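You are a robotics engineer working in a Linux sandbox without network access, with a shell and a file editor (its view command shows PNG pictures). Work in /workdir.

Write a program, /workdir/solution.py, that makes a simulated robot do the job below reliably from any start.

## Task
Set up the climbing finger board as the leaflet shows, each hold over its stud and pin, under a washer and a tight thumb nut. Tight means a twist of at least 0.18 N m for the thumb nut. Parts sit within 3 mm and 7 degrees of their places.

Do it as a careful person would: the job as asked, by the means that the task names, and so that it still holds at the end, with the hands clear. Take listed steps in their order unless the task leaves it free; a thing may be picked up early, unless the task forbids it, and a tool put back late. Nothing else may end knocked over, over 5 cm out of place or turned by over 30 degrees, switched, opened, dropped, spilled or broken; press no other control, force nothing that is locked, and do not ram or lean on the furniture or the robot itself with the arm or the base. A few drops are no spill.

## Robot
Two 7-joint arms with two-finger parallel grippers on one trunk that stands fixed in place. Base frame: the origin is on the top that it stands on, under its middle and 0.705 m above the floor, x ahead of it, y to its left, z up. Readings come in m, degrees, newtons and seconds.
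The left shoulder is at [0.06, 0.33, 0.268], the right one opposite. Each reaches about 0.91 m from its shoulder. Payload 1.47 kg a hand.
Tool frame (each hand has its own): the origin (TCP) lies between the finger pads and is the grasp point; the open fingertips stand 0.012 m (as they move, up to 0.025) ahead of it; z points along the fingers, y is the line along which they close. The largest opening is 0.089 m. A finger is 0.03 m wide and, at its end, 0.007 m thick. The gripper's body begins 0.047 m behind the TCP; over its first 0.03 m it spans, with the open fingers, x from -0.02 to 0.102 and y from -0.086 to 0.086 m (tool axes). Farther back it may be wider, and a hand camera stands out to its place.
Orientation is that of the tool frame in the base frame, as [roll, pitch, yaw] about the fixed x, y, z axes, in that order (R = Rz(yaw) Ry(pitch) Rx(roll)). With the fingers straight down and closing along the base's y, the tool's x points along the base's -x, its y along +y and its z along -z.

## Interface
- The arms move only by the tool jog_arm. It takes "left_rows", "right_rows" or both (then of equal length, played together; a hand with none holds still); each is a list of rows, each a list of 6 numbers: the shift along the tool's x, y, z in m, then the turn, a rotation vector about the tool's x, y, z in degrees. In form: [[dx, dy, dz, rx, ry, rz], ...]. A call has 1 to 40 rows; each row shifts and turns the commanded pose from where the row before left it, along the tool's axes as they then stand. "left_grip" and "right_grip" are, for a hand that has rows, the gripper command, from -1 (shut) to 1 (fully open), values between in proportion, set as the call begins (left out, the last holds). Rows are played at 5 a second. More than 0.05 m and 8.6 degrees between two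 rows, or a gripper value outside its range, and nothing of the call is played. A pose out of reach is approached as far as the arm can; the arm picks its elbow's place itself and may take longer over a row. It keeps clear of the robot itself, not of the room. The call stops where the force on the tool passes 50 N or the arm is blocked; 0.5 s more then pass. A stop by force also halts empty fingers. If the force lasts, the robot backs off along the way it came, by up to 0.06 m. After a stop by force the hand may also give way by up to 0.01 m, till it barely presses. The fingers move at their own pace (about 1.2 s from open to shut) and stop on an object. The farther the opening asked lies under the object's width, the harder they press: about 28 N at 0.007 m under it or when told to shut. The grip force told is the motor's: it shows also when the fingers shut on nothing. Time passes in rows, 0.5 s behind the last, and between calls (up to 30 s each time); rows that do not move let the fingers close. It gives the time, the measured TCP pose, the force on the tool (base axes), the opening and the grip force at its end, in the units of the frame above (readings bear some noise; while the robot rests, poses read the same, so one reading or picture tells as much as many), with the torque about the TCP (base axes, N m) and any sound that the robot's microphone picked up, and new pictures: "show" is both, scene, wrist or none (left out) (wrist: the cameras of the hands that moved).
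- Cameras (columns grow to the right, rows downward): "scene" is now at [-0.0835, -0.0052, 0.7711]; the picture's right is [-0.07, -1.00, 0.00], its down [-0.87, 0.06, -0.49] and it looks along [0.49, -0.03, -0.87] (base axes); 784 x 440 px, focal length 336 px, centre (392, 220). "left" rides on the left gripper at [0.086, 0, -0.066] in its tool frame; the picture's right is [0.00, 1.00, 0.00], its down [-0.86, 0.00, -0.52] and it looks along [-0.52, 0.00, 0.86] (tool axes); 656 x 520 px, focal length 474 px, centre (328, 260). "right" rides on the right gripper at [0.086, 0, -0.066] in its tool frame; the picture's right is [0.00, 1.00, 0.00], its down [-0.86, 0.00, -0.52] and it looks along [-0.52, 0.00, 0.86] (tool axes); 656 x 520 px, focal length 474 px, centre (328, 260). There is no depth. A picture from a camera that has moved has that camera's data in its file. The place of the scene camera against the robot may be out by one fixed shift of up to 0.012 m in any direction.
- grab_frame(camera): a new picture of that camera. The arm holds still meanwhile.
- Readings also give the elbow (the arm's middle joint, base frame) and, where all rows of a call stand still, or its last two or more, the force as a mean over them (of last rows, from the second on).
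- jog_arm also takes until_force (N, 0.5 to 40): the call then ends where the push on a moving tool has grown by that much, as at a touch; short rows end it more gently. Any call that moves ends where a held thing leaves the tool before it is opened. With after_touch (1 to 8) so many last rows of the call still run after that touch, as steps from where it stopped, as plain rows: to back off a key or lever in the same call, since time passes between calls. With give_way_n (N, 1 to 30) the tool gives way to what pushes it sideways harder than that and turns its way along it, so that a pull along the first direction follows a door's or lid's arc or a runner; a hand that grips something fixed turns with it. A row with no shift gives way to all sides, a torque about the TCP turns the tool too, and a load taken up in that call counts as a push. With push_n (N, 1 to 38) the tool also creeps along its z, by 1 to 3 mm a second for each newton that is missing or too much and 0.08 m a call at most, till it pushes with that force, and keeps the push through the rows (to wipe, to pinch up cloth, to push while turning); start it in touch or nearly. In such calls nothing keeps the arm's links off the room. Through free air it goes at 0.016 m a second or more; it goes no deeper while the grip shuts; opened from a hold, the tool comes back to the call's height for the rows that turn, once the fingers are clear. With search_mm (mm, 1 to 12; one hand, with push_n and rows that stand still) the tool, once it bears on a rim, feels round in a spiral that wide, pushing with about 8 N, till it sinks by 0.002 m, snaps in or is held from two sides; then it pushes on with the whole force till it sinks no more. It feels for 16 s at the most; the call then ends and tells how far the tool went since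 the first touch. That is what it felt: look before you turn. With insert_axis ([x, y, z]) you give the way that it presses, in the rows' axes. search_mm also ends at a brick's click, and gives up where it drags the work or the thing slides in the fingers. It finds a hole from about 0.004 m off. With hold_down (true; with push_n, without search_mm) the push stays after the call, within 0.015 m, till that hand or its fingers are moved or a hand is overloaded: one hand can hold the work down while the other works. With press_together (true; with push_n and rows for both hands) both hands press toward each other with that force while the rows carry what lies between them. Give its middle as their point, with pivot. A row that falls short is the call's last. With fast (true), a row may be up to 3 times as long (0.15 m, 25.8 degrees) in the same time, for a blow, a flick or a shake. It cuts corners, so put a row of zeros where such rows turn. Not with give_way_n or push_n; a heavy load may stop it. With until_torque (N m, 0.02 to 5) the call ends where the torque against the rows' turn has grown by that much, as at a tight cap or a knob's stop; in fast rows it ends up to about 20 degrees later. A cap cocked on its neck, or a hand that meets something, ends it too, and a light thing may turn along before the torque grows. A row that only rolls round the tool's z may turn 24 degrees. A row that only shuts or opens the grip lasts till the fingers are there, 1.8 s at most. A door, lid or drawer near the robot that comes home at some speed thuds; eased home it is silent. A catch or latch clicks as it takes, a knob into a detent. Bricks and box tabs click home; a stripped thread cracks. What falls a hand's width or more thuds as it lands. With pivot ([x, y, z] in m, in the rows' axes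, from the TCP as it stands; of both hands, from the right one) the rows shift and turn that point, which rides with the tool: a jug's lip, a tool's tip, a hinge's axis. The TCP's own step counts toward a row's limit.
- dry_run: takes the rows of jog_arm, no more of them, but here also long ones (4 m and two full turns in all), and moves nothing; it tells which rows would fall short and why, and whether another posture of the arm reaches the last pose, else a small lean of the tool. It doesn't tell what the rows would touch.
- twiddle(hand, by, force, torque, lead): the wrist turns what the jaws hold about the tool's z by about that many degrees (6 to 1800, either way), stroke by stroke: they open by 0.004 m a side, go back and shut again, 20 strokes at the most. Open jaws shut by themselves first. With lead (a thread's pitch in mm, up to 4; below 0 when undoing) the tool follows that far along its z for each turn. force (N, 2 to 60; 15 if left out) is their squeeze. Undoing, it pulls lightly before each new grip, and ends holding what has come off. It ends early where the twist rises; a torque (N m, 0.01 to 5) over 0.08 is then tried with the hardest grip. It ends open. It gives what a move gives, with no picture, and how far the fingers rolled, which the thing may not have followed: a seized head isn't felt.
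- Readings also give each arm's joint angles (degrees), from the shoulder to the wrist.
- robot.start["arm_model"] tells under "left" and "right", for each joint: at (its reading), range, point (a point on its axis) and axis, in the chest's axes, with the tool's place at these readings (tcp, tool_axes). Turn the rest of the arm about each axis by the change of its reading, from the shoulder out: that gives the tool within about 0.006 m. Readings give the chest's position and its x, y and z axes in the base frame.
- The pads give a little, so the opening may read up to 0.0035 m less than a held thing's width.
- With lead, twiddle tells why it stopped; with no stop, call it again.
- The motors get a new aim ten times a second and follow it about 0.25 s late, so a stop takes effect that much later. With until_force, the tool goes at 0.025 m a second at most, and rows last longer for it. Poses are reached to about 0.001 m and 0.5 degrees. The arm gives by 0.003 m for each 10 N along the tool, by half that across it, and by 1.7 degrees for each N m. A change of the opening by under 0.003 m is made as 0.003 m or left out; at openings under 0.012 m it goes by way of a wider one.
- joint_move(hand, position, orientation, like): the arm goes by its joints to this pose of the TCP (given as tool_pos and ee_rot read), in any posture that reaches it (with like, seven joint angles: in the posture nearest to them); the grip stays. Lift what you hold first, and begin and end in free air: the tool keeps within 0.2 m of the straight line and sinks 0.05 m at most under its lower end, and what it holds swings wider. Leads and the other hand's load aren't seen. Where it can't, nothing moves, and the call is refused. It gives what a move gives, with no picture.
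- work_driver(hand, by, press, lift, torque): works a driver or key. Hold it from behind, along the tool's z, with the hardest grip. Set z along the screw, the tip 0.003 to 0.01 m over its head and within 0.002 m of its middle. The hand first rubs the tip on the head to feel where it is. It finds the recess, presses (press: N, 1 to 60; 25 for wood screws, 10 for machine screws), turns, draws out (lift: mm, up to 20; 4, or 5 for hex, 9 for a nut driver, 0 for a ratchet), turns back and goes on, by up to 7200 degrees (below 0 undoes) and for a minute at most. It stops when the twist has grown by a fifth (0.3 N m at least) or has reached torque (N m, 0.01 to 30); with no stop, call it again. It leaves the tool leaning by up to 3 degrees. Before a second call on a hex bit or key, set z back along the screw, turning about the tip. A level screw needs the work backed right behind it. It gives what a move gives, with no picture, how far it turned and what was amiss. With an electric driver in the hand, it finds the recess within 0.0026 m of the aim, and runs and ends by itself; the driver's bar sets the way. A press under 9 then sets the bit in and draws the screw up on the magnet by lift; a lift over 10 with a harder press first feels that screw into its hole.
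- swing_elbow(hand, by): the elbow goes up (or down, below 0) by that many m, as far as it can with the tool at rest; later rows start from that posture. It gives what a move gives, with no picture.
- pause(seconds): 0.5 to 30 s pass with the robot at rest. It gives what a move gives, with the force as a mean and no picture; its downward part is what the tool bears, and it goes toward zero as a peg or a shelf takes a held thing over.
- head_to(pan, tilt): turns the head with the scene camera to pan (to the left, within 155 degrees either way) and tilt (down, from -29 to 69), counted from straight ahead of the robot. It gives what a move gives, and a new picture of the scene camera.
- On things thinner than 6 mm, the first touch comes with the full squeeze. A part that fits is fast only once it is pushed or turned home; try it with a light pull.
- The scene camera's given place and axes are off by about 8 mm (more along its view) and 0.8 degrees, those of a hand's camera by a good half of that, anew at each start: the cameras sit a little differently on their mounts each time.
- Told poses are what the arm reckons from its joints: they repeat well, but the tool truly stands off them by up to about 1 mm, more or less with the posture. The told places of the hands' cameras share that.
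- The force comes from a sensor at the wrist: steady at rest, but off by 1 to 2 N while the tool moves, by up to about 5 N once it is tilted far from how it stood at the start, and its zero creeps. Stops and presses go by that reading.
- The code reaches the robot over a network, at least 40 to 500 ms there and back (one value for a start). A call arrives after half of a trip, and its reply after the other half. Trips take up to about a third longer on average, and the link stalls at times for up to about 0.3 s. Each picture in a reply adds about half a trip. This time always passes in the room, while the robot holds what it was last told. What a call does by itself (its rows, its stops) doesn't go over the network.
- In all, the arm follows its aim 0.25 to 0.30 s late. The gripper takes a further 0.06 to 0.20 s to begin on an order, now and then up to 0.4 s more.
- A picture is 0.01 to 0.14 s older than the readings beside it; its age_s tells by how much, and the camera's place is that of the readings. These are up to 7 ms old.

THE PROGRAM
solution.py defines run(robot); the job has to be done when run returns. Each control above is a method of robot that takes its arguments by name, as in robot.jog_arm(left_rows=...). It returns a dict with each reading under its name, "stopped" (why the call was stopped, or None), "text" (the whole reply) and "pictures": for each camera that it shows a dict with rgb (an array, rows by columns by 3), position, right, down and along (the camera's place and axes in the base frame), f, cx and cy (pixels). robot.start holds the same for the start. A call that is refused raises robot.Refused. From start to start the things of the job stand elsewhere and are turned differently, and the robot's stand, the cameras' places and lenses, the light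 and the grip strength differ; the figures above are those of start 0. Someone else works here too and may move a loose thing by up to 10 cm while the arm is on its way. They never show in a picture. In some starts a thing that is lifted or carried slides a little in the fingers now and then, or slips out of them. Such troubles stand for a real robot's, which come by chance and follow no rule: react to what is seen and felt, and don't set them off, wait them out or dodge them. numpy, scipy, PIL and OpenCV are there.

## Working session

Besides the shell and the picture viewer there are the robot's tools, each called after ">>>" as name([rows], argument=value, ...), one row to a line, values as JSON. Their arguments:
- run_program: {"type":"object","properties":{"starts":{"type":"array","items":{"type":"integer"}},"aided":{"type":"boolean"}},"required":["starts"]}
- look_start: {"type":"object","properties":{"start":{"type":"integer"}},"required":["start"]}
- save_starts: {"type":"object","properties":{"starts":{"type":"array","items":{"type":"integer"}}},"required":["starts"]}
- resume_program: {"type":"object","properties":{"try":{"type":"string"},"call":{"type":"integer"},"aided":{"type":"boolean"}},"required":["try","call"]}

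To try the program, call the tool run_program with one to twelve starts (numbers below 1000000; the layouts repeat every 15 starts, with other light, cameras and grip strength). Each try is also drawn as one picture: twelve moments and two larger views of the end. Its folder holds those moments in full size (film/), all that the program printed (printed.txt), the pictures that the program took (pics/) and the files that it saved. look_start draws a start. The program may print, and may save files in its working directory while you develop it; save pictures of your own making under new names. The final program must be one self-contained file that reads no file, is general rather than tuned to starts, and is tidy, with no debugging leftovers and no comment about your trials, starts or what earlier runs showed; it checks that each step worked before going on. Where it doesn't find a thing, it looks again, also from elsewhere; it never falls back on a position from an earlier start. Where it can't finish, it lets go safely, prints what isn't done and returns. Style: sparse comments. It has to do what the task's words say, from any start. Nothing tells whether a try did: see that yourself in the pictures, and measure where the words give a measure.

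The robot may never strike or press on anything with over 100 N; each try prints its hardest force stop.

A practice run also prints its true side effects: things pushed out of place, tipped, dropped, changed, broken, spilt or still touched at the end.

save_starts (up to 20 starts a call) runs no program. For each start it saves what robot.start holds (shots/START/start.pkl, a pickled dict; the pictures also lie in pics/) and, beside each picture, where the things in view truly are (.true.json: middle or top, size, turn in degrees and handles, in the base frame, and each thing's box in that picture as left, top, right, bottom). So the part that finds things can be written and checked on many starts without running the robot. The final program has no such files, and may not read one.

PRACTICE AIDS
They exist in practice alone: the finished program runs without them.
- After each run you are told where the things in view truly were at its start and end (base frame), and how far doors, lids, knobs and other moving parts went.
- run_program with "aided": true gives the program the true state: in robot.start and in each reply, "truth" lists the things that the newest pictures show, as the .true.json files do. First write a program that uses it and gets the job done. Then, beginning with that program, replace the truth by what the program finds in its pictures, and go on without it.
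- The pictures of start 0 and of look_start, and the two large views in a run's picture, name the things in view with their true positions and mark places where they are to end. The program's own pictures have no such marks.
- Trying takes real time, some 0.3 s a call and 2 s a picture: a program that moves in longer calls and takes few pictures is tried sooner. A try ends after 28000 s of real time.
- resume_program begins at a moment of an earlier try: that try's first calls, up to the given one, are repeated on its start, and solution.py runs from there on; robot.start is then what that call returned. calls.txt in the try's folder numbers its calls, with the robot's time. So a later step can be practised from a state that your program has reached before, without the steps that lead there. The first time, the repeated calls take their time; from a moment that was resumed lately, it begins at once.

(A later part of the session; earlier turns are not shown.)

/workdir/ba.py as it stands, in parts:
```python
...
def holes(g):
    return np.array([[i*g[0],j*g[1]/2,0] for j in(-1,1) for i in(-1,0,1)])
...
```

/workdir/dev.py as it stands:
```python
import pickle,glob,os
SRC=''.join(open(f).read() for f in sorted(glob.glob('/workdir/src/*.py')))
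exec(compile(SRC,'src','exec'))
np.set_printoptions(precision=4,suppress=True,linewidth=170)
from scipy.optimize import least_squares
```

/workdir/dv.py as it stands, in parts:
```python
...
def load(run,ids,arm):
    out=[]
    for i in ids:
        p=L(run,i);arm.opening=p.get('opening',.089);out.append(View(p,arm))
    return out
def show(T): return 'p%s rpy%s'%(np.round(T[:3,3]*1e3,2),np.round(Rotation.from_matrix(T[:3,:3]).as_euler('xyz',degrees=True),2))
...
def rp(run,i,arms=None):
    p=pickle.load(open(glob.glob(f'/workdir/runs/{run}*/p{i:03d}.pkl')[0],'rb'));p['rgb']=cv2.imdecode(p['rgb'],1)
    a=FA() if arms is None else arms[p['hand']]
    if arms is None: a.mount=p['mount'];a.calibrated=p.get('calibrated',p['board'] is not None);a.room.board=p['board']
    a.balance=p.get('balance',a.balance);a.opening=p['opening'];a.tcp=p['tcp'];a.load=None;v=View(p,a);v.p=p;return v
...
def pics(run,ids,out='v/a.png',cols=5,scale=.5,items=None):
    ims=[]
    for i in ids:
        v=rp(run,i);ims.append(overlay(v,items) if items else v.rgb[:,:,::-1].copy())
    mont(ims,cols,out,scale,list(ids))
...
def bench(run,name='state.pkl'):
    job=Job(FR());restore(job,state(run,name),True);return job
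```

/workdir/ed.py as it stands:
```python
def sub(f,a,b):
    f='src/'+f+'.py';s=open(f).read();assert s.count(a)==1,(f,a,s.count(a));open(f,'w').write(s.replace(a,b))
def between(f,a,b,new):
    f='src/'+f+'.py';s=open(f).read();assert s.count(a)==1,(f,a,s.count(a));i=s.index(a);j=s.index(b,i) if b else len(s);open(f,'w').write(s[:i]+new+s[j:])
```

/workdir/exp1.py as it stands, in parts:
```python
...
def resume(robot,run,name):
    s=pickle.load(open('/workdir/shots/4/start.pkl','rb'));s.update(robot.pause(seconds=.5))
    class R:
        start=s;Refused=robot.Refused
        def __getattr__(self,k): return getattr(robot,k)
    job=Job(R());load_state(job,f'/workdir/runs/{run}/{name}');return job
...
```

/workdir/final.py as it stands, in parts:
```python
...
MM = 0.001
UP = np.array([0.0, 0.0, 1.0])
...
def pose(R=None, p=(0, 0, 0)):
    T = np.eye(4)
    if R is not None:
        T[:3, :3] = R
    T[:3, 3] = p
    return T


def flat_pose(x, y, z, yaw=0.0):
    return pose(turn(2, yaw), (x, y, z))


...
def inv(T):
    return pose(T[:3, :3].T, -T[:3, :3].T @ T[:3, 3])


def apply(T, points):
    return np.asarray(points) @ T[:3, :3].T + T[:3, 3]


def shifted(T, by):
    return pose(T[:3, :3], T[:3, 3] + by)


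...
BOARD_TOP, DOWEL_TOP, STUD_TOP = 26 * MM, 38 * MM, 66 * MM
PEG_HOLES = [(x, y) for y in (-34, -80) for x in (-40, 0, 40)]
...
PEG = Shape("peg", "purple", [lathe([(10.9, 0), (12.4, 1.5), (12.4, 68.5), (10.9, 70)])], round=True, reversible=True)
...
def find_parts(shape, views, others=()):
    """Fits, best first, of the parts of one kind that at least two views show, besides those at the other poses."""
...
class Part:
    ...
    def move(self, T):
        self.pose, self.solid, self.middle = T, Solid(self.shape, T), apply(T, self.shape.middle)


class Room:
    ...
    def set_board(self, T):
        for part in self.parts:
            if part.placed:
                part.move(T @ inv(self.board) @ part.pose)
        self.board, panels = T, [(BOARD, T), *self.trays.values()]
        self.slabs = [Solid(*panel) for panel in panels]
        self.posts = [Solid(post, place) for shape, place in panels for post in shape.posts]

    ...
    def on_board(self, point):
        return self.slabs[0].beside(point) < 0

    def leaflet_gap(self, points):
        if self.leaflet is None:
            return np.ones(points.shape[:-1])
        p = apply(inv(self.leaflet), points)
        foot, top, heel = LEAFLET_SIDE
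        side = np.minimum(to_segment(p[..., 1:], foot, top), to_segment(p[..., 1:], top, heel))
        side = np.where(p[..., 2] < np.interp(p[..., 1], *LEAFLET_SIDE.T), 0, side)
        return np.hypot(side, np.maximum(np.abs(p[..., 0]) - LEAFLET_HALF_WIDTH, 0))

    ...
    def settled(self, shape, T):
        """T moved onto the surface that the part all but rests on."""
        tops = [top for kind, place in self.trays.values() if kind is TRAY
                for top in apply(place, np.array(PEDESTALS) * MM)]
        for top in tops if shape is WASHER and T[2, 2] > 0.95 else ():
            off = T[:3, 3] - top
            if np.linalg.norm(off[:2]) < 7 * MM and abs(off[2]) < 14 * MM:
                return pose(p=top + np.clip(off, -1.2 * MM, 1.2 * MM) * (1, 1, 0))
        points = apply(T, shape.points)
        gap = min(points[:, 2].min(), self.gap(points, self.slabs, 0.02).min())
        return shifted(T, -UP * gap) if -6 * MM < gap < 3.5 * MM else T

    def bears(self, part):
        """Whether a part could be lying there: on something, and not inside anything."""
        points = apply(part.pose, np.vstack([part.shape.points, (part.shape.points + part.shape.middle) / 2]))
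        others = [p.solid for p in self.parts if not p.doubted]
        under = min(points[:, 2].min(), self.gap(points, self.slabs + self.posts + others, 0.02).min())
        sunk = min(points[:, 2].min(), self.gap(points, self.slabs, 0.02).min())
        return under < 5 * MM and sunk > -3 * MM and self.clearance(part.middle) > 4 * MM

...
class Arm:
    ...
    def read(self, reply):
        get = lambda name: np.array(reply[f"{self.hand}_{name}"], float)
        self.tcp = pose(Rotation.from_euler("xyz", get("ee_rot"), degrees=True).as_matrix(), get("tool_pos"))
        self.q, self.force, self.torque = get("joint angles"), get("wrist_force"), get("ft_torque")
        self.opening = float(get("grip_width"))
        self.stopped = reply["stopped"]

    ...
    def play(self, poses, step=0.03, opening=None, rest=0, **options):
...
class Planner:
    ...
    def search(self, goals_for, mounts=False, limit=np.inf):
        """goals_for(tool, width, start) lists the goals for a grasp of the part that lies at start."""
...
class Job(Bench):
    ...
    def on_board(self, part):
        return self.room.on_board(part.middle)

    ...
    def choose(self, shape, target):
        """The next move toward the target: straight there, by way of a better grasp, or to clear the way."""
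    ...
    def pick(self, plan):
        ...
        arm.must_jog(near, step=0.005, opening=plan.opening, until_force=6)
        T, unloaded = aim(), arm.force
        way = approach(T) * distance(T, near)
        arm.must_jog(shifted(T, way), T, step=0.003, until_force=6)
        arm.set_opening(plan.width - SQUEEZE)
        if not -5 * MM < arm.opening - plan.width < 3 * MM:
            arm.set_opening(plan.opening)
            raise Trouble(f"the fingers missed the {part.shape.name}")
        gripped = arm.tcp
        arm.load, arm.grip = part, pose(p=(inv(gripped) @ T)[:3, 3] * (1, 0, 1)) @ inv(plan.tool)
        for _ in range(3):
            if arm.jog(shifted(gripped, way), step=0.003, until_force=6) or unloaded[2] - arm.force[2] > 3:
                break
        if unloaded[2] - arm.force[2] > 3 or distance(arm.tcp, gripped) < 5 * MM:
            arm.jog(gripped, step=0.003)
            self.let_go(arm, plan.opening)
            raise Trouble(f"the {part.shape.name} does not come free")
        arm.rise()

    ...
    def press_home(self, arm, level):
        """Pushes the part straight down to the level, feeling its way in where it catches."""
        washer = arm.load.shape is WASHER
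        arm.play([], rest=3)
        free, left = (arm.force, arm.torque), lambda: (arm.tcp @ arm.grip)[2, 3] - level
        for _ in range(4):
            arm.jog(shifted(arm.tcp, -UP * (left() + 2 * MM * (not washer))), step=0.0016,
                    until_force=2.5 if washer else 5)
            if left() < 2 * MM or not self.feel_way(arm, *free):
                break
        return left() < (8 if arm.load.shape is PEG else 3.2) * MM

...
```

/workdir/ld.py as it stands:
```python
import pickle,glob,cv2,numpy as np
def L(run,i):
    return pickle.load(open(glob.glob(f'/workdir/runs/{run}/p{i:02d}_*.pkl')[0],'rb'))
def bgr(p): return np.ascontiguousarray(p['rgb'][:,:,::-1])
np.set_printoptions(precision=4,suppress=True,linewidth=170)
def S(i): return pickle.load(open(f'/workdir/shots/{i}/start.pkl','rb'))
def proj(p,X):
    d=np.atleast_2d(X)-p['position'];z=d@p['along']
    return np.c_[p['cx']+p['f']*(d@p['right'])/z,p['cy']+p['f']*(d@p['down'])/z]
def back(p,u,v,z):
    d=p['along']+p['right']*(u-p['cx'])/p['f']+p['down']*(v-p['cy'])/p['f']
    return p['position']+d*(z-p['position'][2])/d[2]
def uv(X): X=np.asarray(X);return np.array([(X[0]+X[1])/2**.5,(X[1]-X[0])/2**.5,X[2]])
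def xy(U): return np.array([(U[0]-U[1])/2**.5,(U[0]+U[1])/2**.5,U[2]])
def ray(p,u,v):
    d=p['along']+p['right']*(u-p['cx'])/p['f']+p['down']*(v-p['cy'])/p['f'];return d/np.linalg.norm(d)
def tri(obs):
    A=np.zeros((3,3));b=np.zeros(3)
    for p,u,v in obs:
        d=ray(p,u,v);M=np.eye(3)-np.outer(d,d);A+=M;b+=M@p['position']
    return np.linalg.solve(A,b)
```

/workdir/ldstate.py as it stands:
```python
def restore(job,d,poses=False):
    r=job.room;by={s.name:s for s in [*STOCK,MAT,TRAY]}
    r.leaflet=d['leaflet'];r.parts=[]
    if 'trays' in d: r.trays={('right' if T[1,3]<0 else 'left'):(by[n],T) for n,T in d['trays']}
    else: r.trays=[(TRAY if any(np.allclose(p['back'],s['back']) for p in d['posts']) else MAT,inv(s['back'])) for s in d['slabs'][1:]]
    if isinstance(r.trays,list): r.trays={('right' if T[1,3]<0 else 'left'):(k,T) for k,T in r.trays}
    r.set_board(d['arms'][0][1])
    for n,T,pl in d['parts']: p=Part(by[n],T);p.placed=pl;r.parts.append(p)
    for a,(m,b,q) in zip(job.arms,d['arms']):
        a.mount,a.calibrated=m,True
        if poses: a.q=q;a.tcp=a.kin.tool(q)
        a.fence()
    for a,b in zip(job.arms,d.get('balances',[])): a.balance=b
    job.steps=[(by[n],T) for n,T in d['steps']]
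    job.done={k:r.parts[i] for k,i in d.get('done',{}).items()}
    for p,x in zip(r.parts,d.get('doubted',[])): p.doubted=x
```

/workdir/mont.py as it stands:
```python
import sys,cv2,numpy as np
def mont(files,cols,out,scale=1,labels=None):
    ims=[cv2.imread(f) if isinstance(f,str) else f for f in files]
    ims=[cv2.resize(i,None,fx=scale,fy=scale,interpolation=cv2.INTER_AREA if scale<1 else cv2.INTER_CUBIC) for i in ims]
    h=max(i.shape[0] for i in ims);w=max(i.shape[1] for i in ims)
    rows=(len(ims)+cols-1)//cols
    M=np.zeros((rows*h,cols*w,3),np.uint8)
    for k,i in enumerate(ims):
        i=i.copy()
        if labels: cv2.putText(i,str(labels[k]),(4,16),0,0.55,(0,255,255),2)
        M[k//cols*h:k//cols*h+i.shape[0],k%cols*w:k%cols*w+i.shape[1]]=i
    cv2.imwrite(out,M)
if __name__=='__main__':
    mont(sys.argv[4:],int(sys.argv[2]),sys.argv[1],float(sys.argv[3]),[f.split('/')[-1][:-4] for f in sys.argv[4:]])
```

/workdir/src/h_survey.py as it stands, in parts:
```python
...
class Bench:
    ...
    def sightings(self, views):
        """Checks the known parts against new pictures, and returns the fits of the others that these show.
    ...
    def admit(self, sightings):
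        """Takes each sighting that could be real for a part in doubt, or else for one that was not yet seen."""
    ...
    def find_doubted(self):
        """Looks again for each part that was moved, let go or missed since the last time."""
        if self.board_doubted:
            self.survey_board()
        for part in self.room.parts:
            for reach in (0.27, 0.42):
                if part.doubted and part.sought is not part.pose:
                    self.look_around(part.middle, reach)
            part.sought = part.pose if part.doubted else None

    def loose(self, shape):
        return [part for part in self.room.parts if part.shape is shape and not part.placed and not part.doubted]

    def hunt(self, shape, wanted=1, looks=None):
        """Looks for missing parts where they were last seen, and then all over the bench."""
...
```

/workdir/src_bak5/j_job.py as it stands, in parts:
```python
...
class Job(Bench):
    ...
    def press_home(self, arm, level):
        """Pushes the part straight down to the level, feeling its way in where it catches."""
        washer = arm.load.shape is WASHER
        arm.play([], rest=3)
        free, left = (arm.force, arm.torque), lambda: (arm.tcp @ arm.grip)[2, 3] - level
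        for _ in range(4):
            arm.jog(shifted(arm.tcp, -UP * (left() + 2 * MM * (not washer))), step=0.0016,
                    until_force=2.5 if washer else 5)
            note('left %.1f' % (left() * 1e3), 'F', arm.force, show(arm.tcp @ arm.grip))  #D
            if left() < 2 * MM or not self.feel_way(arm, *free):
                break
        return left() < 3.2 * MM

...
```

```bash
cd /workdir; cat > q.py <<'E'
exec(open('dv.py').read())
pics('029_start66',[122,123,124,125,126,127],cols=3,scale=1)
E
python q.py; grep -E "STEP|TROUBLE|level|seen_at washer|PLAN washer|turned" runs/029_start66/log.txt | cut -c1-150 | sed -n 7,45p
```

```text
[216 p58 t389 c73] STEP 5
[240 p63 t433 c74] STEP 6
[244 p63 t442 c75] PLAN washer True left cost 2.0 p[682.0 149.3 38.4] r[180.0 0.0 -30.0] -> p[301.3 49.2 76.7] r[180.0 0.0 -30.0] open 36
[272 p67 t478 c76] level p[0.2 -0.1 0.2] r[-0.0 -0.1 0.0] sc 0.80 h 0.73
[277 p69 t483 c77] seen_at washer p[0.2 0.4 0.7] r[2.0 -0.6 1.4] sc 0.77 h 0.81 seen 1.00
[277 p69 t483 c77] STEP 7
[277 p69 t483 c78] PLAN washer True left cost 2.1 p[723.4 189.9 38.4] r[180.0 0.0 -30.0] -> p[456.8 211.5 76.4] r[180.0 -0.0 -30.0] open 36
[317 p73 t534 c79] level p[0.3 -0.2 0.5] r[0.8 1.4 0.0] sc 0.87 h 0.78
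[322 p75 t539 c79] seen_at washer p[-0.4 -0.4 0.5] r[-1.4 0.5 -2.1] sc 0.79 h 0.81 seen 1.00
[322 p75 t539 c79] STEP 8
[322 p75 t539 c80] PLAN washer True left cost 3.1 p[761.8 232.4 38.1] r[180.0 -10.0 -30.0] -> p[373.6 -24.2 79.1] r[-180.0 -10.0 -30.0] open 36
[359 p79 t589 c81] level p[0.3 -0.2 0.6] r[0.5 0.6 0.0] sc 0.88 h 0.83
[364 p81 t593 c82] seen_at washer p[-0.5 0.5 0.1] r[-0.2 1.1 -4.3] sc 0.78 h 0.74 seen 1.00
[364 p81 t593 c82] STEP 9
[364 p81 t593 c86] PLAN washer True left cost 5.9 p[796.9 266.4 39.7] r[180.0 -50.0 30.0] -> p[522.0 131.8 79.6] r[-179.9 -50.0 29.9] open 27
[396 p85 t637 c87] level p[-0.0 -0.0 0.2] r[2.1 -0.4 -0.1] sc 0.85 h 0.79
[401 p87 t642 c87] seen_at washer p[0.0 0.2 0.8] r[-0.2 -0.3 1.2] sc 0.89 h 0.80 seen 1.00
[401 p87 t642 c87] STEP 10
[440 p93 t739 c91] turned 600 of 2160 [-59.  -21.2 115.7 130.6  28.   43.7   8.6] gap 41.0 p[300.6 49.4 84.4] r[179.8 0.2 28.6]
[441 p93 t779 c91] turned 1200 of 2160 [-48.6 -38.7 102.3 128.3  49.2  54.3  54.4] gap 41.0 p[300.5 49.7 81.8] r[179.8 0.2 -31.7]
[442 p93 t820 c91] turned 1800 of 2160 [-46.6 -50.7  97.  126.9  59.5  63.5 108.3] gap 22.6 p[300.6 49.6 80.0] r[179.5 -0.3 -91.8]
[444 p93 t875 c91] turned 2176 of 2160 [-48.2 -41.7 101.6 128.1  52.2  55.6 113.7] gap 41.0 p[300.1 50.8 78.0] r[179.9 0.0 -92.7]
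[448 p95 t878 c92] STEP 11
[493 p101 t985 c96] turned 600 of 2011 [ 40.4  50.5  21.7  68.8 -19.1  63.7   3.9] gap 41.0 p[456.1 210.7 85.8] r[179.5 -0.3 59.4]
[494 p101 t1026 c96] turned 1200 of 2011 [50.2 49.1  6.3 68.6 -6.6 62.7 58.4] gap 41.0 p[456.2 211.0 83.9] r[179.3 -0.9 -1.1]
[495 p101 t1066 c96] turned 1800 of 2011 [ 58.1  50.4  -6.4  66.6   4.   64.3 113.4] gap 41.0 p[456.0 211.1 81.7] r[179.6 -1.7 -61.2]
[497 p101 t1115 c96] turned 2167 of 2011 [56.1 50.1 -2.9 67.2  0.7 63.5 93.1] gap 41.0 p[456.0 211.2 79.4] r[179.3 -1.6 -39.2]
[501 p103 t1118 c96] STEP 12
[543 p109 t1210 c100] turned 600 of 2160 [110.9  18.7 -67.5 133.5  26.7  42.1 175.3] gap 41.0 p[375.9 -27.0 85.2] r[179.7 0.1 -151.2]
[544 p109 t1260 c100] turned 1200 of 2160 [ 75.    8.5 -31.  134.6   7.   38.3  70.1] gap 41.0 p[375.3 -26.6 83.5] r[180.0 0.0 -31.3]
[545 p109 t1302 c100] turned 1800 of 2160 [ 75.1   9.2 -31.1 134.1   7.4  38.8 129.2] gap 41.0 p[375.2 -26.8 81.5] r[179.7 -0.4 -90.8]
[547 p109 t1361 c100] turned 2184 of 2160 [ 74.7   9.1 -30.7 134.4   7.8  38.3  98.4] gap 41.0 p[374.8 -26.3 80.3] r[179.7 0.1 -60.2]
[551 p111 t1364 c101] STEP 13
[605 p117 t1481 c104] turned 600 of 2160 [40.4 46.6  6.8 72.6 -6.1 61.1 15.3] gap 41.0 p[529.8 135.9 86.4] r[179.6 -0.1 32.8]
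[606 p117 t1522 c104] turned 1200 of 2160 [46.6 47.1 -2.3 71.7  1.  61.9 72.6] gap 41.0 p[529.1 135.9 84.8] r[179.2 -0.6 -28.1]
[607 p117 t1564 c105] turned 1800 of 2160 [ 52.5  48.1 -12.1  71.3  10.3  62.5 128.1] gap 41.0 p[529.6 135.2 82.7] r[179.3 -0.4 -88.7]
[609 p117 t1631 c105] turned 2220 of 2160 [ 48.8  47.4  -6.1  71.9   5.3  61.4 100.9] gap 41.0 p[529.2 136.4 81.1] r[179.5 0.0 -58.8]
[613 p119 t1634 c105] STEP 14
```

View /workdir/v/a.png

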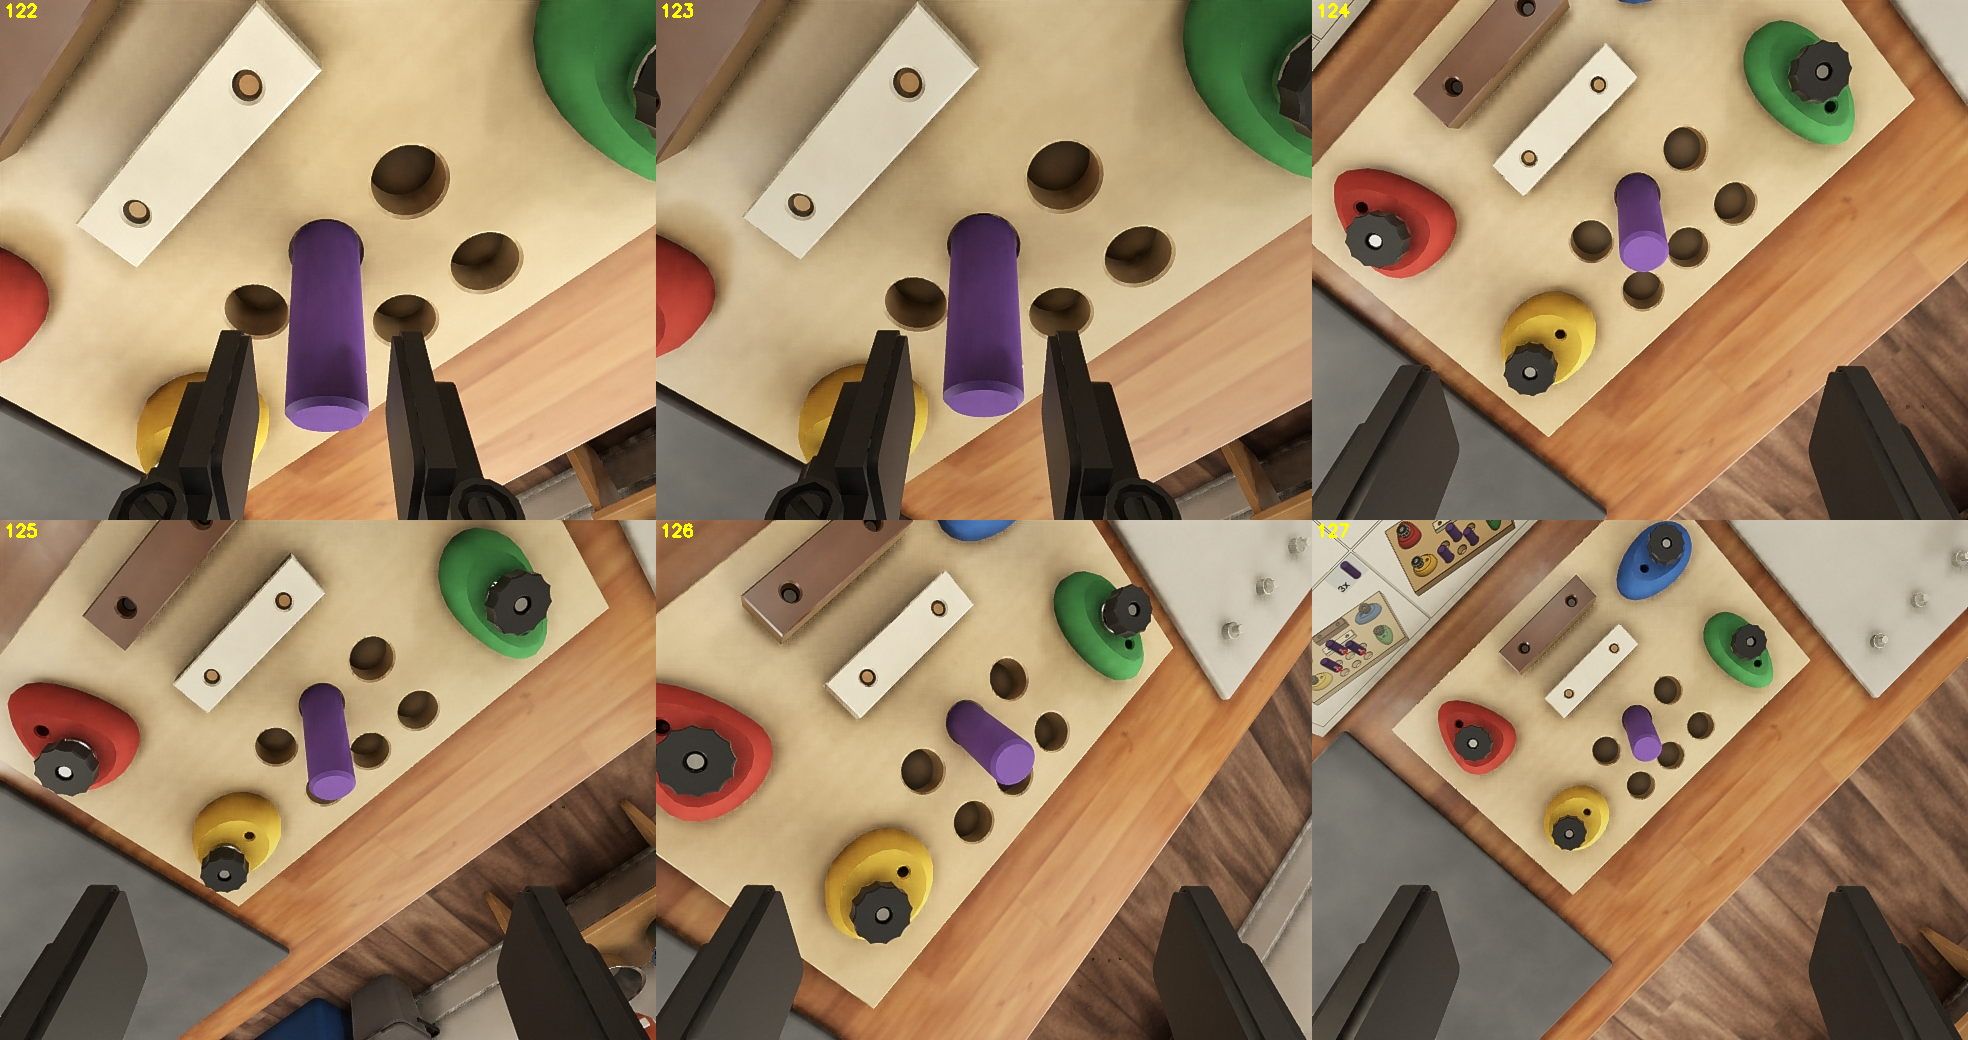

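```bash
cd /workdir; python - <<'E'
import glob,re,numpy as np
rows=[]
for f in sorted(glob.glob('runs/02[2-9]_*/log.txt')):
    cur=None
    for l in open(f):
        if 'PLAN' in l: cur=[f[5:-8],l.split()[4+0]] if 'PLAN peg True' in l else None; 
        if 'PLAN peg True' in l: cur=dict(run=f[5:-8],left=[],feel=0,seen=None);rows.append(cur)
        elif cur:
            m=re.search(r'\] left (-?[\d.]+) F \[([^\]]*)\]',l)
            if m: cur['left'].append((float(m.group(1)),float(m.group(2).split()[2])))
            cur['feel']+='feel' in l
            m=re.search(r'seen_at peg p\[(.*?)\] r\[(.*?)\]',l)
            if m and not cur['seen']: cur['seen']=m.groups()
L=np.array([r['left'][-1][0] for r in rows if r['left']]);print(len(L),np.percentile(L,[0,1,5,25,50,75,95,99,100]))
for r in rows:
    if r['left'] and (len(r['left'])>1 or r['left'][-1][0]>1.5): print(r)
E
grep -n "^PEG\b\|^PEG =" -A2 src/c_shapes.py; sed -n '/STEP 14/,/seen_at/p' runs/029_start66/log.txt | grep "jog_arm" | cut -c150-420
```

```text
118 [-2.3   -2.066 -1.8   -1.3   -1.    -0.7   -0.07   1.33   7.9  ]
{'run': '022_start47', 'left': [(3.5, 0.6), (6.3, 0.7), (1.5, 0.7)], 'feel': 13, 'seen': ('0.9 0.4 -0.5', '0.1 -0.3 -0.5')}
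{'run': '022_start50', 'left': [(15.7, 1.7), (-1.1, 4.0)], 'feel': 6, 'seen': ('-0.4 -1.0 -0.4', '-0.4 0.1 -1.3')}
{'run': '022_start50', 'left': [(15.8, 1.6), (-1.8, 2.1)], 'feel': 4, 'seen': ('-0.1 0.0 -0.3', '0.2 -0.1 0.3')}
{'run': '027_start51', 'left': [(16.2, 0.0), (-0.6, 0.3)], 'feel': 4, 'seen': ('-0.5 -0.4 -0.3', '-0.5 0.5 -0.8')}
{'run': '027_start51', 'left': [(15.9, -0.5), (-1.1, 2.2)], 'feel': 5, 'seen': ('-1.0 -0.3 -0.3', '-0.4 0.4 -0.6')}
{'run': '027_start53', 'left': [(16.2, 1.3), (-0.5, 2.7)], 'feel': 5, 'seen': ('-0.4 0.2 0.0', '-0.5 1.5 -0.6')}
{'run': '027_start54', 'left': [(15.2, -0.1), (-1.1, 0.0)], 'feel': 5, 'seen': ('-0.4 -0.3 0.0', '0.1 -0.0 1.8')}
{'run': '029_start66', 'left': [(7.9, -0.1)], 'feel': 6, 'seen': ('5.4 5.8 -1.0', '12.8 -9.9 -6.4')}
{'run': '029_start73', 'left': [(15.8, -0.6), (-1.4, -0.4)], 'feel': 4, 'seen': ('0.0 -1.2 -0.7', '-0.8 -0.3 -1.7')}
{'run': '029_start73', 'left': [(15.7, -0.4), (-1.5, 0.5)], 'feel': 4, 'seen': ('0.6 -1.3 -0.7', '-1.3 -0.2 0.7')}
{'run': '029_start87', 'left': [(15.7, 0.4), (-1.5, 3.2)], 'feel': 5, 'seen': ('0.8 0.8 -0.2', '0.5 -0.1 -1.1')}
140:PEG = Shape("peg", "purple", [lathe([(10.9, 0), (12.4, 1.5), (12.4, 68.5), (10.9, 70)])], round=True, reversible=True)
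141-
142-
commanded  | left joints allow a turn about the tool's z of: [350.0, -40.0] ~ F [ 0.3  0.2 -0.1] z84.8
```

```bash
cd /workdir; grep -n -B7 -A20 "left 3.5 F" runs/022_start47/log.txt | cut -c1-140 | grep -v jog_arm; cat exp1.py; grep -n "" runs/029_start66/calls.txt | sed -n 622,636p
```

```text
477-[667 p126 t1697 c91] refused leg 2 [ 99.  -33.1 -93.4 120.8 -37.7  62.6  76.1] [ 93.3   15.93 -56.53 116.61  16.16  55.41  88.5 ] p[439.
479-[672 p127 t1706 c91] in hand peg [-0.59 -0.48 -0.21] [-0.65  3.67 -0.05] sc 0.53 h 0.53 seen 0.55 open 24.8
480-[672 p127 t1706 c91] in hand peg [ 0.08 -0.29 -5.9 ] [-0.42 -0.98 -0.05] sc 0.84 h 0.84 seen 0.60 open 24.8
481-[672 p127 t1706 c91] board p[413.1 94.5 0.1] r[-0.0 -0.1 43.8] sc 0.78 seen 0.32
482-[674 p127 t1709 c91] aimed p[0.3 0.6 -0.5] r[-0.0 -0.4 0.2]
484:[676 p127 t1715 c91] left 3.5 F [-0.8  0.2  0.6] p[440.4 10.0 9.6] r[-0.0 -0.3 0.2]
485-[676 p127 t1715 c91] feel [-0.6  0.1  0.6] tw 0.000 [440.35  10.02   9.58]
486-[677 p127 t1716 c91] feel [-0.9  0.7  2.9] tw 0.000 [440.45  10.02   9.58]
487-[678 p127 t1718 c91] feel [0.9 0.  2.6] tw 0.000 [440.18  10.09   9.58]
488-[679 p127 t1719 c91] feel [-0.4  0.9  5.6] tw 0.000 [440.37  10.05   9.58]
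489-[680 p127 t1721 c91] feel [-0.6  0.8  5.4] tw 0.000 [440.3    9.94   9.58]
490-[681 p127 t1722 c91] feel [ 0.7 -0.6  4.4] tw 0.000 [440.33  10.21   9.58]
491-[682 p127 t1724 c91] feel [ 0.6 -0.6  4.5] tw 0.000 [440.12  10.27   9.58]
492-[684 p128 t1726 c91] in hand peg [ 0.26  0.12 -0.17] [ 0.53 -0.38 -0.01] sc 0.81 h 0.81 seen 0.60 open 24.8
493-[684 p128 t1726 c92] board p[413.2 94.6 0.0] r[-0.0 -0.1 43.8] sc 0.74 seen 0.32
494-[686 p128 t1729 c92] aimed p[-0.0 0.6 0.1] r[0.1 0.2 0.2]
496-[688 p128 t1734 c92] left 6.3 F [0.3 0.7 0.7] p[438.8 8.2 12.3] r[0.1 0.2 0.3]
497-[688 p128 t1734 c92] feel [0.3 0.3 0.5] tw 0.000 [438.84   8.17  12.32]
498-[689 p128 t1735 c92] feel [-0.5  0.7  2.9] tw 0.000 [438.83   8.24  12.32]
499-[690 p128 t1737 c92] feel [ 1.9 -0.7  2.8] tw 0.000 [438.77   8.14  12.12]
500-[691 p128 t1738 c92] feel [0.4 0.8 5.2] tw 0.000 [438.79   8.19  11.92]
501-[692 p128 t1740 c92] feel [0.4 0.7 4.8] tw 0.000 [438.89   8.19  11.82]
502-[693 p128 t1741 c92] feel [0.  1.  5.7] tw 0.000 [439.08   8.46  11.52]
503-[695 p129 t1743 c92] in hand peg [-0.65  0.19 -0.3 ] [ 0.24  2.46 -0.03] sc 0.84 h 0.84 seen 0.60 open 24.8
504-[695 p129 t1743 c92] in hand peg [ 0.09  0.2  -1.17] [ 0.3   3.11 -0.05] sc 0.86 h 0.86 seen 0.61 open 24.8
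exec(open('/workdir/dev.py').read());exec(open('/workdir/hook.py').read())
def resume(robot,run,name):
    s=pickle.load(open('/workdir/shots/4/start.pkl','rb'));s.update(robot.pause(seconds=.5))
    class R:
        start=s;Refused=robot.Refused
        def __getattr__(self,k): return getattr(robot,k)
    job=Job(R());load_state(job,f'/workdir/runs/{run}/{name}');return job
def run(robot):
    job=resume(robot,'022_start47','state13.pkl');arm=job.arms[1]
    np.set_printoptions(precision=1,suppress=True,linewidth=200)
    def say(t): print('%-28s'%t,arm.q,'gap %.1f'%(arm.gaps(arm.q[None],True)[0]*1e3),show(arm.tcp),'t%.1f'%_NOW[0],'LEANT'*('leant' in arm.text),arm.stopped or '')
    say('start');T0=arm.tcp
    arm.play([shifted(T0,UP*.02)]);say('up 20');T1=arm.tcp
    for n in (1,3,5): arm.play([],rest=n);say(f'rest {n}')
    arm.call('swing_elbow',hand='left',by=.03);say('swing');print(arm.text[-400:])
    arm.play([],rest=1);say('rest 1')
    arm.play([],rest=5);say('rest 5')
    arm.play([],rest=1,opening=.02);say('close')
    arm.play([],rest=1,opening=.042);say('open')
    for step,uf in ((.02,None),(.003,None),(.02,6),(.003,6)):
        o={'until_force':uf} if uf else {}
        arm.call('swing_elbow',hand='left',by=.03);say('swing')
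        arm.play([shifted(T1,-UP*.012)],step=step,**o);say(f'down {step} {uf}')
        arm.play([T1],step=step,**o);say(f'up {step} {uf}')
    def jm(T,q1):
        Q=arm.kin.postures(T,np.arange(-171,172,.25));Q=Q[np.abs(Q-arm.q).max(1)<30];q=Q[np.abs(Q[:,0]-q1).argmin()]
        try: arm.call('joint_move',hand='left',position=T[:3,3].tolist(),orientation=Rotation.from_matrix(T[:3,:3]).as_euler('xyz',degrees=True).tolist(),like=q.tolist());say(f'jm {q1}');print('   want',q,show(T))
        except Refusal as e: print('refused',q1,e)
    for q1 in (174.5,173.5,172,174): jm(T1,q1)
    for dz in (.01,.02,.03,.04): jm(shifted(T1,-UP*dz),174)
    arm.play([],rest=1,opening=.035);say('close')
    arm.play([],rest=1,opening=.042);say('open')
    jm(T1,174)
622:622 1654.0 s jog_arm
623:623 1655.4 s jog_arm
624:624 1657.1 s joint_move
625:625 1660.4 s jog_arm
626:626 1660.6 s grab_frame
627:627 1662.3 s jog_arm
628:628 1663.6 s jog_arm
629:629 1666.9 s jog_arm
630:630 1668.4 s jog_arm
631:631 1670.0 s jog_arm
632:632 1671.5 s jog_arm
633:633 1673.0 s jog_arm
634:634 1674.6 s jog_arm
635:635 1676.5 s jog_arm
636:636 1678.5 s jog_arm
```

```bash
cd /workdir; cat > solution.py <<'E'
exec(open('/workdir/exp1.py').read().split('def run')[0])
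def run(robot):
    job=resume(robot,'029_start66','state14.pkl');arm=job.arms[1]
    np.set_printoptions(precision=1,suppress=True,linewidth=200)
    def say(t):
        r=robot.grab_frame(camera='left')
        tr=[x for x in r.get('truth',[]) if 'peg' in str(x.get('name',x))[:40]]
        print(t,show(arm.tcp),'F',arm.force,'T',arm.torque*100,arm.stopped and 'stop',[{k:v for k,v in x.items() if k not in('box','boxes','name','size')} for x in tr][:1])
    arm.play([],rest=3);say('start')
    for k in range(7):
        arm.play([shifted(arm.tcp,-UP*(1+.7*k)*MM)],step=.001,rest=3,until_force=25);say(f'push {k}')
        if arm.tcp[2,3]<.0775 or arm.force[2]>22: break
E
```

```text
(no output)
```

>>> resume_program(try="029_start66", call=634, aided=true)

```text
start 66: the program ran to its end; ended at 1686 s after 11 calls; force stops 0; side effects: fb peg0 is still touched; picture: runs/030_start66/film.png
truly, at the start (base frame, m): red climbing hold middle [0.212, -0.029, 0.02], turned 150.0 degrees; thick washer middle [0.683, 0.148, 0.018], turned 45.0 degrees; blue climbing hold middle [0.333, -0.246, 0.02], turned 114.0 degrees; thick washer middle [0.724, 0.19, 0.018], turned 45.0 degrees; yellow climbing hold middle [0.166, -0.187, 0.02], turned 45.0 degrees; thick washer middle [0.765, 0.231, 0.018], turned 45.0 degrees; green climbing hold middle [0.413, -0.191, 0.019], turned -149.0 degrees; thick washer middle [0.806, 0.272, 0.018], turned 45.0 degrees; dark finger rung middle [0.122, -0.132, 0.019], turned 62.0 degrees; pale finger rung middle [0.092, -0.071, 0.016], turned 45.0 degrees; climbing peg middle [0.585, 0.327, 0.044], turned -147.0 degrees; climbing peg middle [0.783, 0.308, 0.044], turned 168.0 degrees; climbing peg middle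 [0.641, 0.446, 0.044], turned 75.0 degrees; thumb nut middle [0.611, 0.266, 0.017], turned 11.0 degrees; thumb nut middle [0.559, 0.238, 0.017], turned -33.0 degrees; thumb nut middle [0.791, 0.183, 0.013], turned -125.0 degrees
truly, at the end (base frame, m): red climbing hold middle [0.293, 0.057, 0.037], turned 44.0 degrees; thick washer middle [0.299, 0.051, 0.05], turned 48.0 degrees; blue climbing hold middle [0.451, 0.207, 0.037], turned 134.0 degrees; yellow climbing hold middle [0.38, -0.021, 0.037], turned -46.0 degrees; green climbing hold middle [0.532, 0.132, 0.037], turned -136.0 degrees; dark finger rung middle [0.359, 0.149, 0.036], turned -135.0 degrees; pale finger rung middle [0.395, 0.112, 0.033], turned 45.0 degrees; climbing peg middle [0.438, 0.069, 0.041], turned -166.0 degrees; climbing peg middle [0.641, 0.446, 0.044], turned 75.0 degrees; thumb nut middle [0.456, 0.211, 0.06], turned -1.0 degrees; thumb nut middle [0.299, 0.051, 0.06], turned -33.0 degrees; thumb nut middle [0.529, 0.136, 0.06], turned -93.0 degrees; thumb nut middle [0.374, -0.026, 0.06], turned 179.0 degrees; finger board middle [0.414, 0.093, 0.033], turned 44.0 degrees; finger board leaflet middle [0.239, 0.27, 0.133], turned 45.0 degrees; climbing hold board middle [0.211, -0.147, 0.005], turned 45.0 degrees
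start p[437.8 69.1 81.5] r[179.8 -0.6 90.1] F [1.1 0.3 4.2] T [2. 1. 2.] None [{'centre': [0.438, 0.069, 0.041], 'yaw': -164.0, 'tilt': 0, 'foot_top_z': [0.006, 0.076]}]
push 0 p[437.8 69.1 81.5] r[179.8 -0.6 90.1] F [1.1 0.3 4.2] T [2. 2. 2.] None [{'centre': [0.438, 0.069, 0.041], 'yaw': -164.0, 'tilt': 0, 'foot_top_z': [0.006, 0.076]}]
push 1 p[437.9 68.9 81.6] r[179.8 -0.7 90.1] F [-0.2  2.2  9.5] T [5. 9. 1.] None [{'centre': [0.438, 0.069, 0.041], 'yaw': -164.0, 'tilt': 0, 'foot_top_z': [0.006, 0.076]}]
push 2 p[437.8 68.9 80.6] r[179.8 -0.6 90.1] F [-0.8  1.2 12. ] T [ 9. 14.  4.] None [{'centre': [0.438, 0.069, 0.041], 'yaw': -165.0, 'tilt': 0, 'foot_top_z': [0.006, 0.076]}]
push 3 p[438.0 68.0 77.1] r[179.6 -0.7 89.9] F [-0.3  1.5 11.8] T [ 5. 18.  1.] None [{'centre': [0.438, 0.069, 0.041], 'yaw': -166.0, 'tilt': 0, 'foot_top_z': [0.006, 0.076]}]
```

```bash
cd /workdir; cp final.py solution.py; awk '/STEP 10/{f=1} /STEP 11/{f=0} f' runs/029_start73/log.txt | grep -E "PLAN|track|TROUBLE|look_around|jog_arm|closed" | sed 's/the force on the tool changed.*~//' | cut -c1-170 | head -30; cat > q.py <<'E'
exec(open('dv.py').read())
job=bench('029_start66','state14.pkl');V=[rp('029_start66',i) for i in (124,125,126)]
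job.room.set_board(V[0].p['board'])
for f in find_parts(PEG,V): print(show(f.pose),f.score,job.room.bears(Part(PEG,job.room.settled(PEG,f.pose))))
pics('029_start73',[83,84,88,89,93,94],cols=3,scale=.7)
E
python q.py
```

```text
[382 p82 t574 c85] PLAN thumb nut True left cost 2.7 p[498.2 407.6 30.9] r[176.1 6.6 -29.9] -> p[299.6 51.3 90.6] r[179.9 20.0 -30.0] open 37
[385 p83 t580 c85] track thumb nut p[506.4 401.1 1.9] r[11.9 6.3 -162.5] sc 0.71 h 0.96 seen 1.00 last 0.71 moved 0.4 turn 0.9
[387 p84 t584 c85] track thumb nut p[506.5 401.2 2.0] r[11.6 6.9 -163.1] sc 0.69 h 0.98 seen 1.00 last 0.66 moved 0.2 turn 0.8
[388 p84 t587 c85]    left jog_arm {'until_force': 6} | stopped in row 9 (left hand):  F [-1.1  0.   1.7] z33.6
[388 p84 t587 c85] TROUBLE the left arm fell short: stopped in row 9 (left hand): the force on the tool changed by as much as was asked; the commanded pose now lies on th
[396 p87 t598 c86] look_around [0.51 0.4  0.01] 3 [] 17
[396 p87 t598 c87] PLAN thumb nut True left cost 0.4 p[574.2 257.2 36.7] r[-180.0 0.0 171.2] -> p[302.3 49.7 88.3] r[-179.9 -0.0 180.0] open 42
[398 p88 t599 c87] track thumb nut p[573.7 256.7 8.5] r[-0.0 -0.0 -23.8] sc 0.97 h 1.00 seen 1.00 last 0.97 moved 0.7 turn 0.1
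[405 p89 t607 c87] track thumb nut p[573.6 256.7 8.6] r[-0.0 -0.0 -23.7] sc 0.42 h 0.42 seen 1.00 last 0.00 moved 0.1 turn 0.1
[405 p89 t607 c87] TROUBLE the thumb nut is not where it was
[430 p92 t629 c88] look_around [0.57 0.26 0.02] 3 [] 17
[430 p92 t629 c91] PLAN thumb nut True left cost 3.0 p[499.5 408.7 30.9] r[-177.1 7.1 -58.0] -> p[300.7 52.5 90.6] r[179.9 19.9 -60.0] open 42
[432 p93 t637 c91] track thumb nut p[506.4 401.3 1.8] r[11.7 6.4 -163.6] sc 0.83 h 0.97 seen 1.00 last 0.83 moved 0.5 turn 0.6
[434 p94 t641 c91] track thumb nut p[506.4 401.1 1.9] r[12.1 6.4 -163.5] sc 0.79 h 0.97 seen 1.00 last 0.75 moved 0.1 turn 0.4
[435 p94 t644 c91]    left jog_arm {'until_force': 6} | stopped in row 9 (left hand):  F [-1.3 -0.3  0.6] z32.6
[435 p94 t644 c91] TROUBLE the left arm fell short: stopped in row 9 (left hand): the force on the tool changed by as much as was asked; the commanded pose now lies on th
[444 p97 t654 c92] look_around [0.51 0.4  0.01] 3 [] 17
[444 p97 t654 c92] PLAN thumb nut True left cost 0.6 p[630.5 489.8 36.7] r[180.0 0.0 -163.8] -> p[302.3 49.7 88.3] r[-179.9 -0.1 -150.0] open 42
[446 p98 t656 c92] track thumb nut p[630.6 489.3 8.6] r[-0.0 0.0 -149.5] sc 0.94 h 0.96 seen 1.00 last 0.94 moved 0.6 turn 0.7
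[448 p99 t660 c92] track thumb nut p[630.5 489.5 8.7] r[0.0 -0.0 -149.9] sc 0.87 h 0.94 seen 1.00 last 0.80 moved 0.3 turn 0.4
[450 p99 t664 c92] closed 29.1 of 28.4 F [-1.1  0.1  0.7] p[0.0 0.2 0.1] r[0.1 -0.1 0.0]
[460 p100 t679 c93]    left jog_arm {'until_force': 5} | stopped in row 8 (left hand):  F [-1.3  0.   0.3] z87.3
p[437.94  72.58  19.44] rpy[  0.24  21.09 -88.48] 0.9568066184016527 False
```

View /workdir/v/a.png

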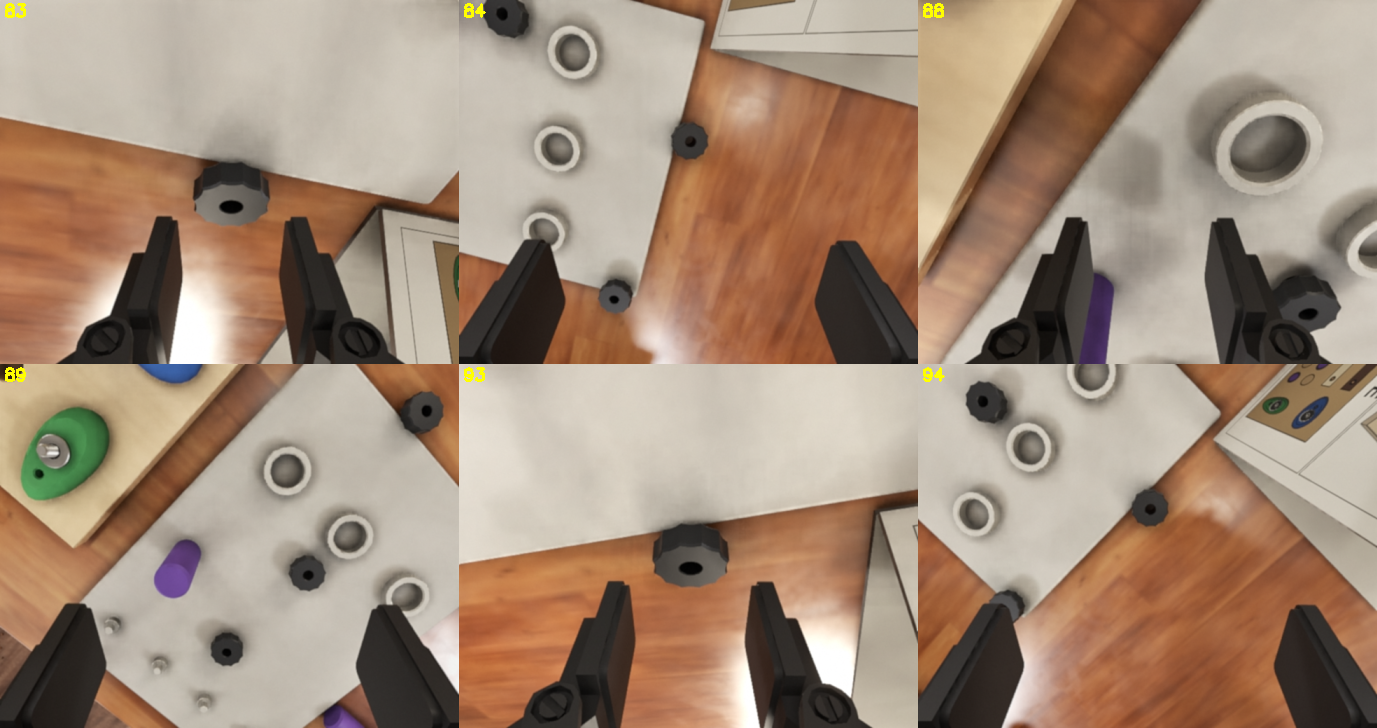

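```bash
cd /workdir; cat > ed1.py <<'E'
from ed import *
sub('f_room','''    def leaflet_gap(self, points):''','''    def in_hole(self, shape, T):
        """Whether a part at T is a peg that stands or leans in one of the board's holes."""
        foot = apply(inv(self.board), T[:3, 3])
        off = np.linalg.norm(np.array(PEG_HOLES) * MM - foot[:2], axis=1).min()
        return shape is PEG and T[2, 2] > 0.7 and off < 9 * MM and 0 < foot[2] < BOARD_TOP + 3 * MM

    def leaflet_gap(self, points):''')
sub('f_room','''        return shifted(T, -UP * gap) if -6 * MM < gap < 3.5 * MM else T''','''        return shifted(T, -UP * gap) if -6 * MM < gap < 3.5 * MM and not self.in_hole(shape, T) else T''')
sub('f_room','''        points = apply(part.pose, np.vstack([part.shape.points, (part.shape.points + part.shape.middle) / 2]))
''','''        if self.in_hole(part.shape, part.pose):
            return True
        points = apply(part.pose, np.vstack([part.shape.points, (part.shape.points + part.shape.middle) / 2]))
''')
sub('j_job','''        return left() < (8 if arm.load.shape is PEG else 3.2) * MM''','''        return left() < 3.2 * MM''')
sub('j_job','''        gripped = arm.tcp
''','''        gripped = arm.tcp
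        if self.room.in_hole(part.shape, part.pose):
            way = part.pose[:3, 2] * 0.025
''')
sub('h_survey','''            part.sought = part.pose if part.doubted else None
''','''            if part.doubted and part.sought is not part.pose and self.room.on_board(part.middle):
                self.hunt(part.shape, len(self.loose(part.shape)) + 1)
            part.sought = part.pose if part.doubted else None
''')
E
python ed1.py; cat > q.py <<'E'
exec(open('dv.py').read())
job=bench('029_start66','state14.pkl');V=[rp('029_start66',i) for i in (124,125,126)]
job.room.set_board(V[0].p['board'])
p=min([p for p in job.room.parts if p.shape is PEG],key=lambda p:p.middle[0]);p.move(flat_pose(.4383,.0695,.0142));p.doubted=True
job.admit(job.sightings(V));print(show(p.pose),p.doubted)
t=time.time();shape,target=job.steps[14]
for a in job.arms: a.park=lambda:None
job.arms[0].q=np.array([104.5,-35.8,-89.9,111.4,-37.8,72.8,-152.4])
pl=job.choose(shape,target);print(pl.part is p,pl.arm.hand,pl.mounts,pl.cost,show(p.pose@pl.tool),show(pl.goal@pl.tool),time.time()-t)
E
python q.py
```

```text
p[437.94  72.58  19.44] rpy[  0.24  21.09 -88.48] False
True left True 1.2891774305577206 p[438.28  49.57  86.3 ] rpy[180.   -11.09  90.84] p[437.9   71.92  76.7 ] rpy[179.91   9.95  89.98] 0.3146097660064697
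```

```bash
cd /workdir; grep -h "slipped out" runs/0[12]*/log.txt | grep TROUBLE | sed 's/.*TROUBLE//' | sort | uniq -c; ls runs/02[2-9]*/log.txt | wc -l; grep -h "TROUBLE" runs/02[4-9]*/log.txt | sed 's/.*TROUBLE//; s/: stopped.*//' | sort | uniq -c | sort -rn; cat exp2.py | head -40; python - <<'E'
import pickle
for k in (0,2,6,10,14): print(k,pickle.load(open(f'/workdir/runs/029_start81/state{k}.pkl','rb'))['calls'])
E
```

```text
      2  the blue hold slipped out of the fingers
      5  the dark rung slipped out of the fingers
      3  the pale rung slipped out of the fingers
      1  the peg slipped out of the fingers
      1  the thumb nut slipped out of the fingers
      1  the yellow hold slipped out of the fingers
46
      6  the fingers missed the washer
      5  the dark rung slipped out of the fingers
      4  the thumb nut is not where it was
      4  the right arm fell short: None
      4  the left arm fell short
      3  the washer is not where it was
      2  the pale rung slipped out of the fingers
      2  the blue hold slipped out of the fingers
      2  no grasp reaches the washer
      2  a washer is nowhere to be seen
      1  twiddle was refused: -2171.0 is not a number from -1800 to 1800
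      1  the yellow hold slipped out of the fingers
      1  the red hold is not where it was
      1  the peg is not where it was
      1  the peg has slid too far in the fingers
      1  the pale rung is not where it was
      1  the dark rung is not where it was
      1  no grasp reaches the thumb nut
exec(open('/workdir/exp1.py').read().split('def run(')[0])
def run(robot):
    job=resume(robot,'024_start65','state13.pkl');arm=job.arms[1]
    np.set_printoptions(precision=1,suppress=True,linewidth=200)
    def say(t): print('%-12s'%t,arm.q,'g%.1f'%(arm.gaps(arm.q[None],True)[0]*1e3),show(arm.tcp),'LEANT'*('leant' in arm.text),(arm.stopped or '')[:30])
    def row(w,r=(0,0,0),**o):
        arm.call('jog_arm',left_rows=[[*(arm.tcp[:3,:3].T@np.array(w)*MM),*r]],**o);say(f'{w[2]} {r if any(r) else ""}')
    say('start')
    for dz in (-12,-12,-12,-12,-8,8,-8,8,-8,8,-8,24,-24,24,-24,12): row((0,0,dz),until_force=6)
    for r in (.5,-.5,-.5,.5,1,-1): row((0,0,0),(r,0,0))
    for r in (1,-1): row((0,0,0),(0,0,r))
    for by in (.002,.005,.03): arm.call('swing_elbow',hand='left',by=by);say(f'swing {by}')
    row((0,0,-10),until_force=6);row((0,0,10),until_force=6)
    row((0,0,50))
    T=pose(Rotation.from_euler('xyz',(180,-22,-48.5),degrees=True).as_matrix(),(.7958,.1702,.125))
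    arm.go(T,[shifted(T,-UP*.05)]);say('second')
    for k in range(8):
        for by in (.03,.001,.001): arm.call('swing_elbow',hand='left',by=by);say(f'swing {by}')
        for dz in ((-6,6) if k%2 else (-.5,)): row((0,0,dz),until_force=6)
0 87
2 132
6 219
10 373
14 574
```

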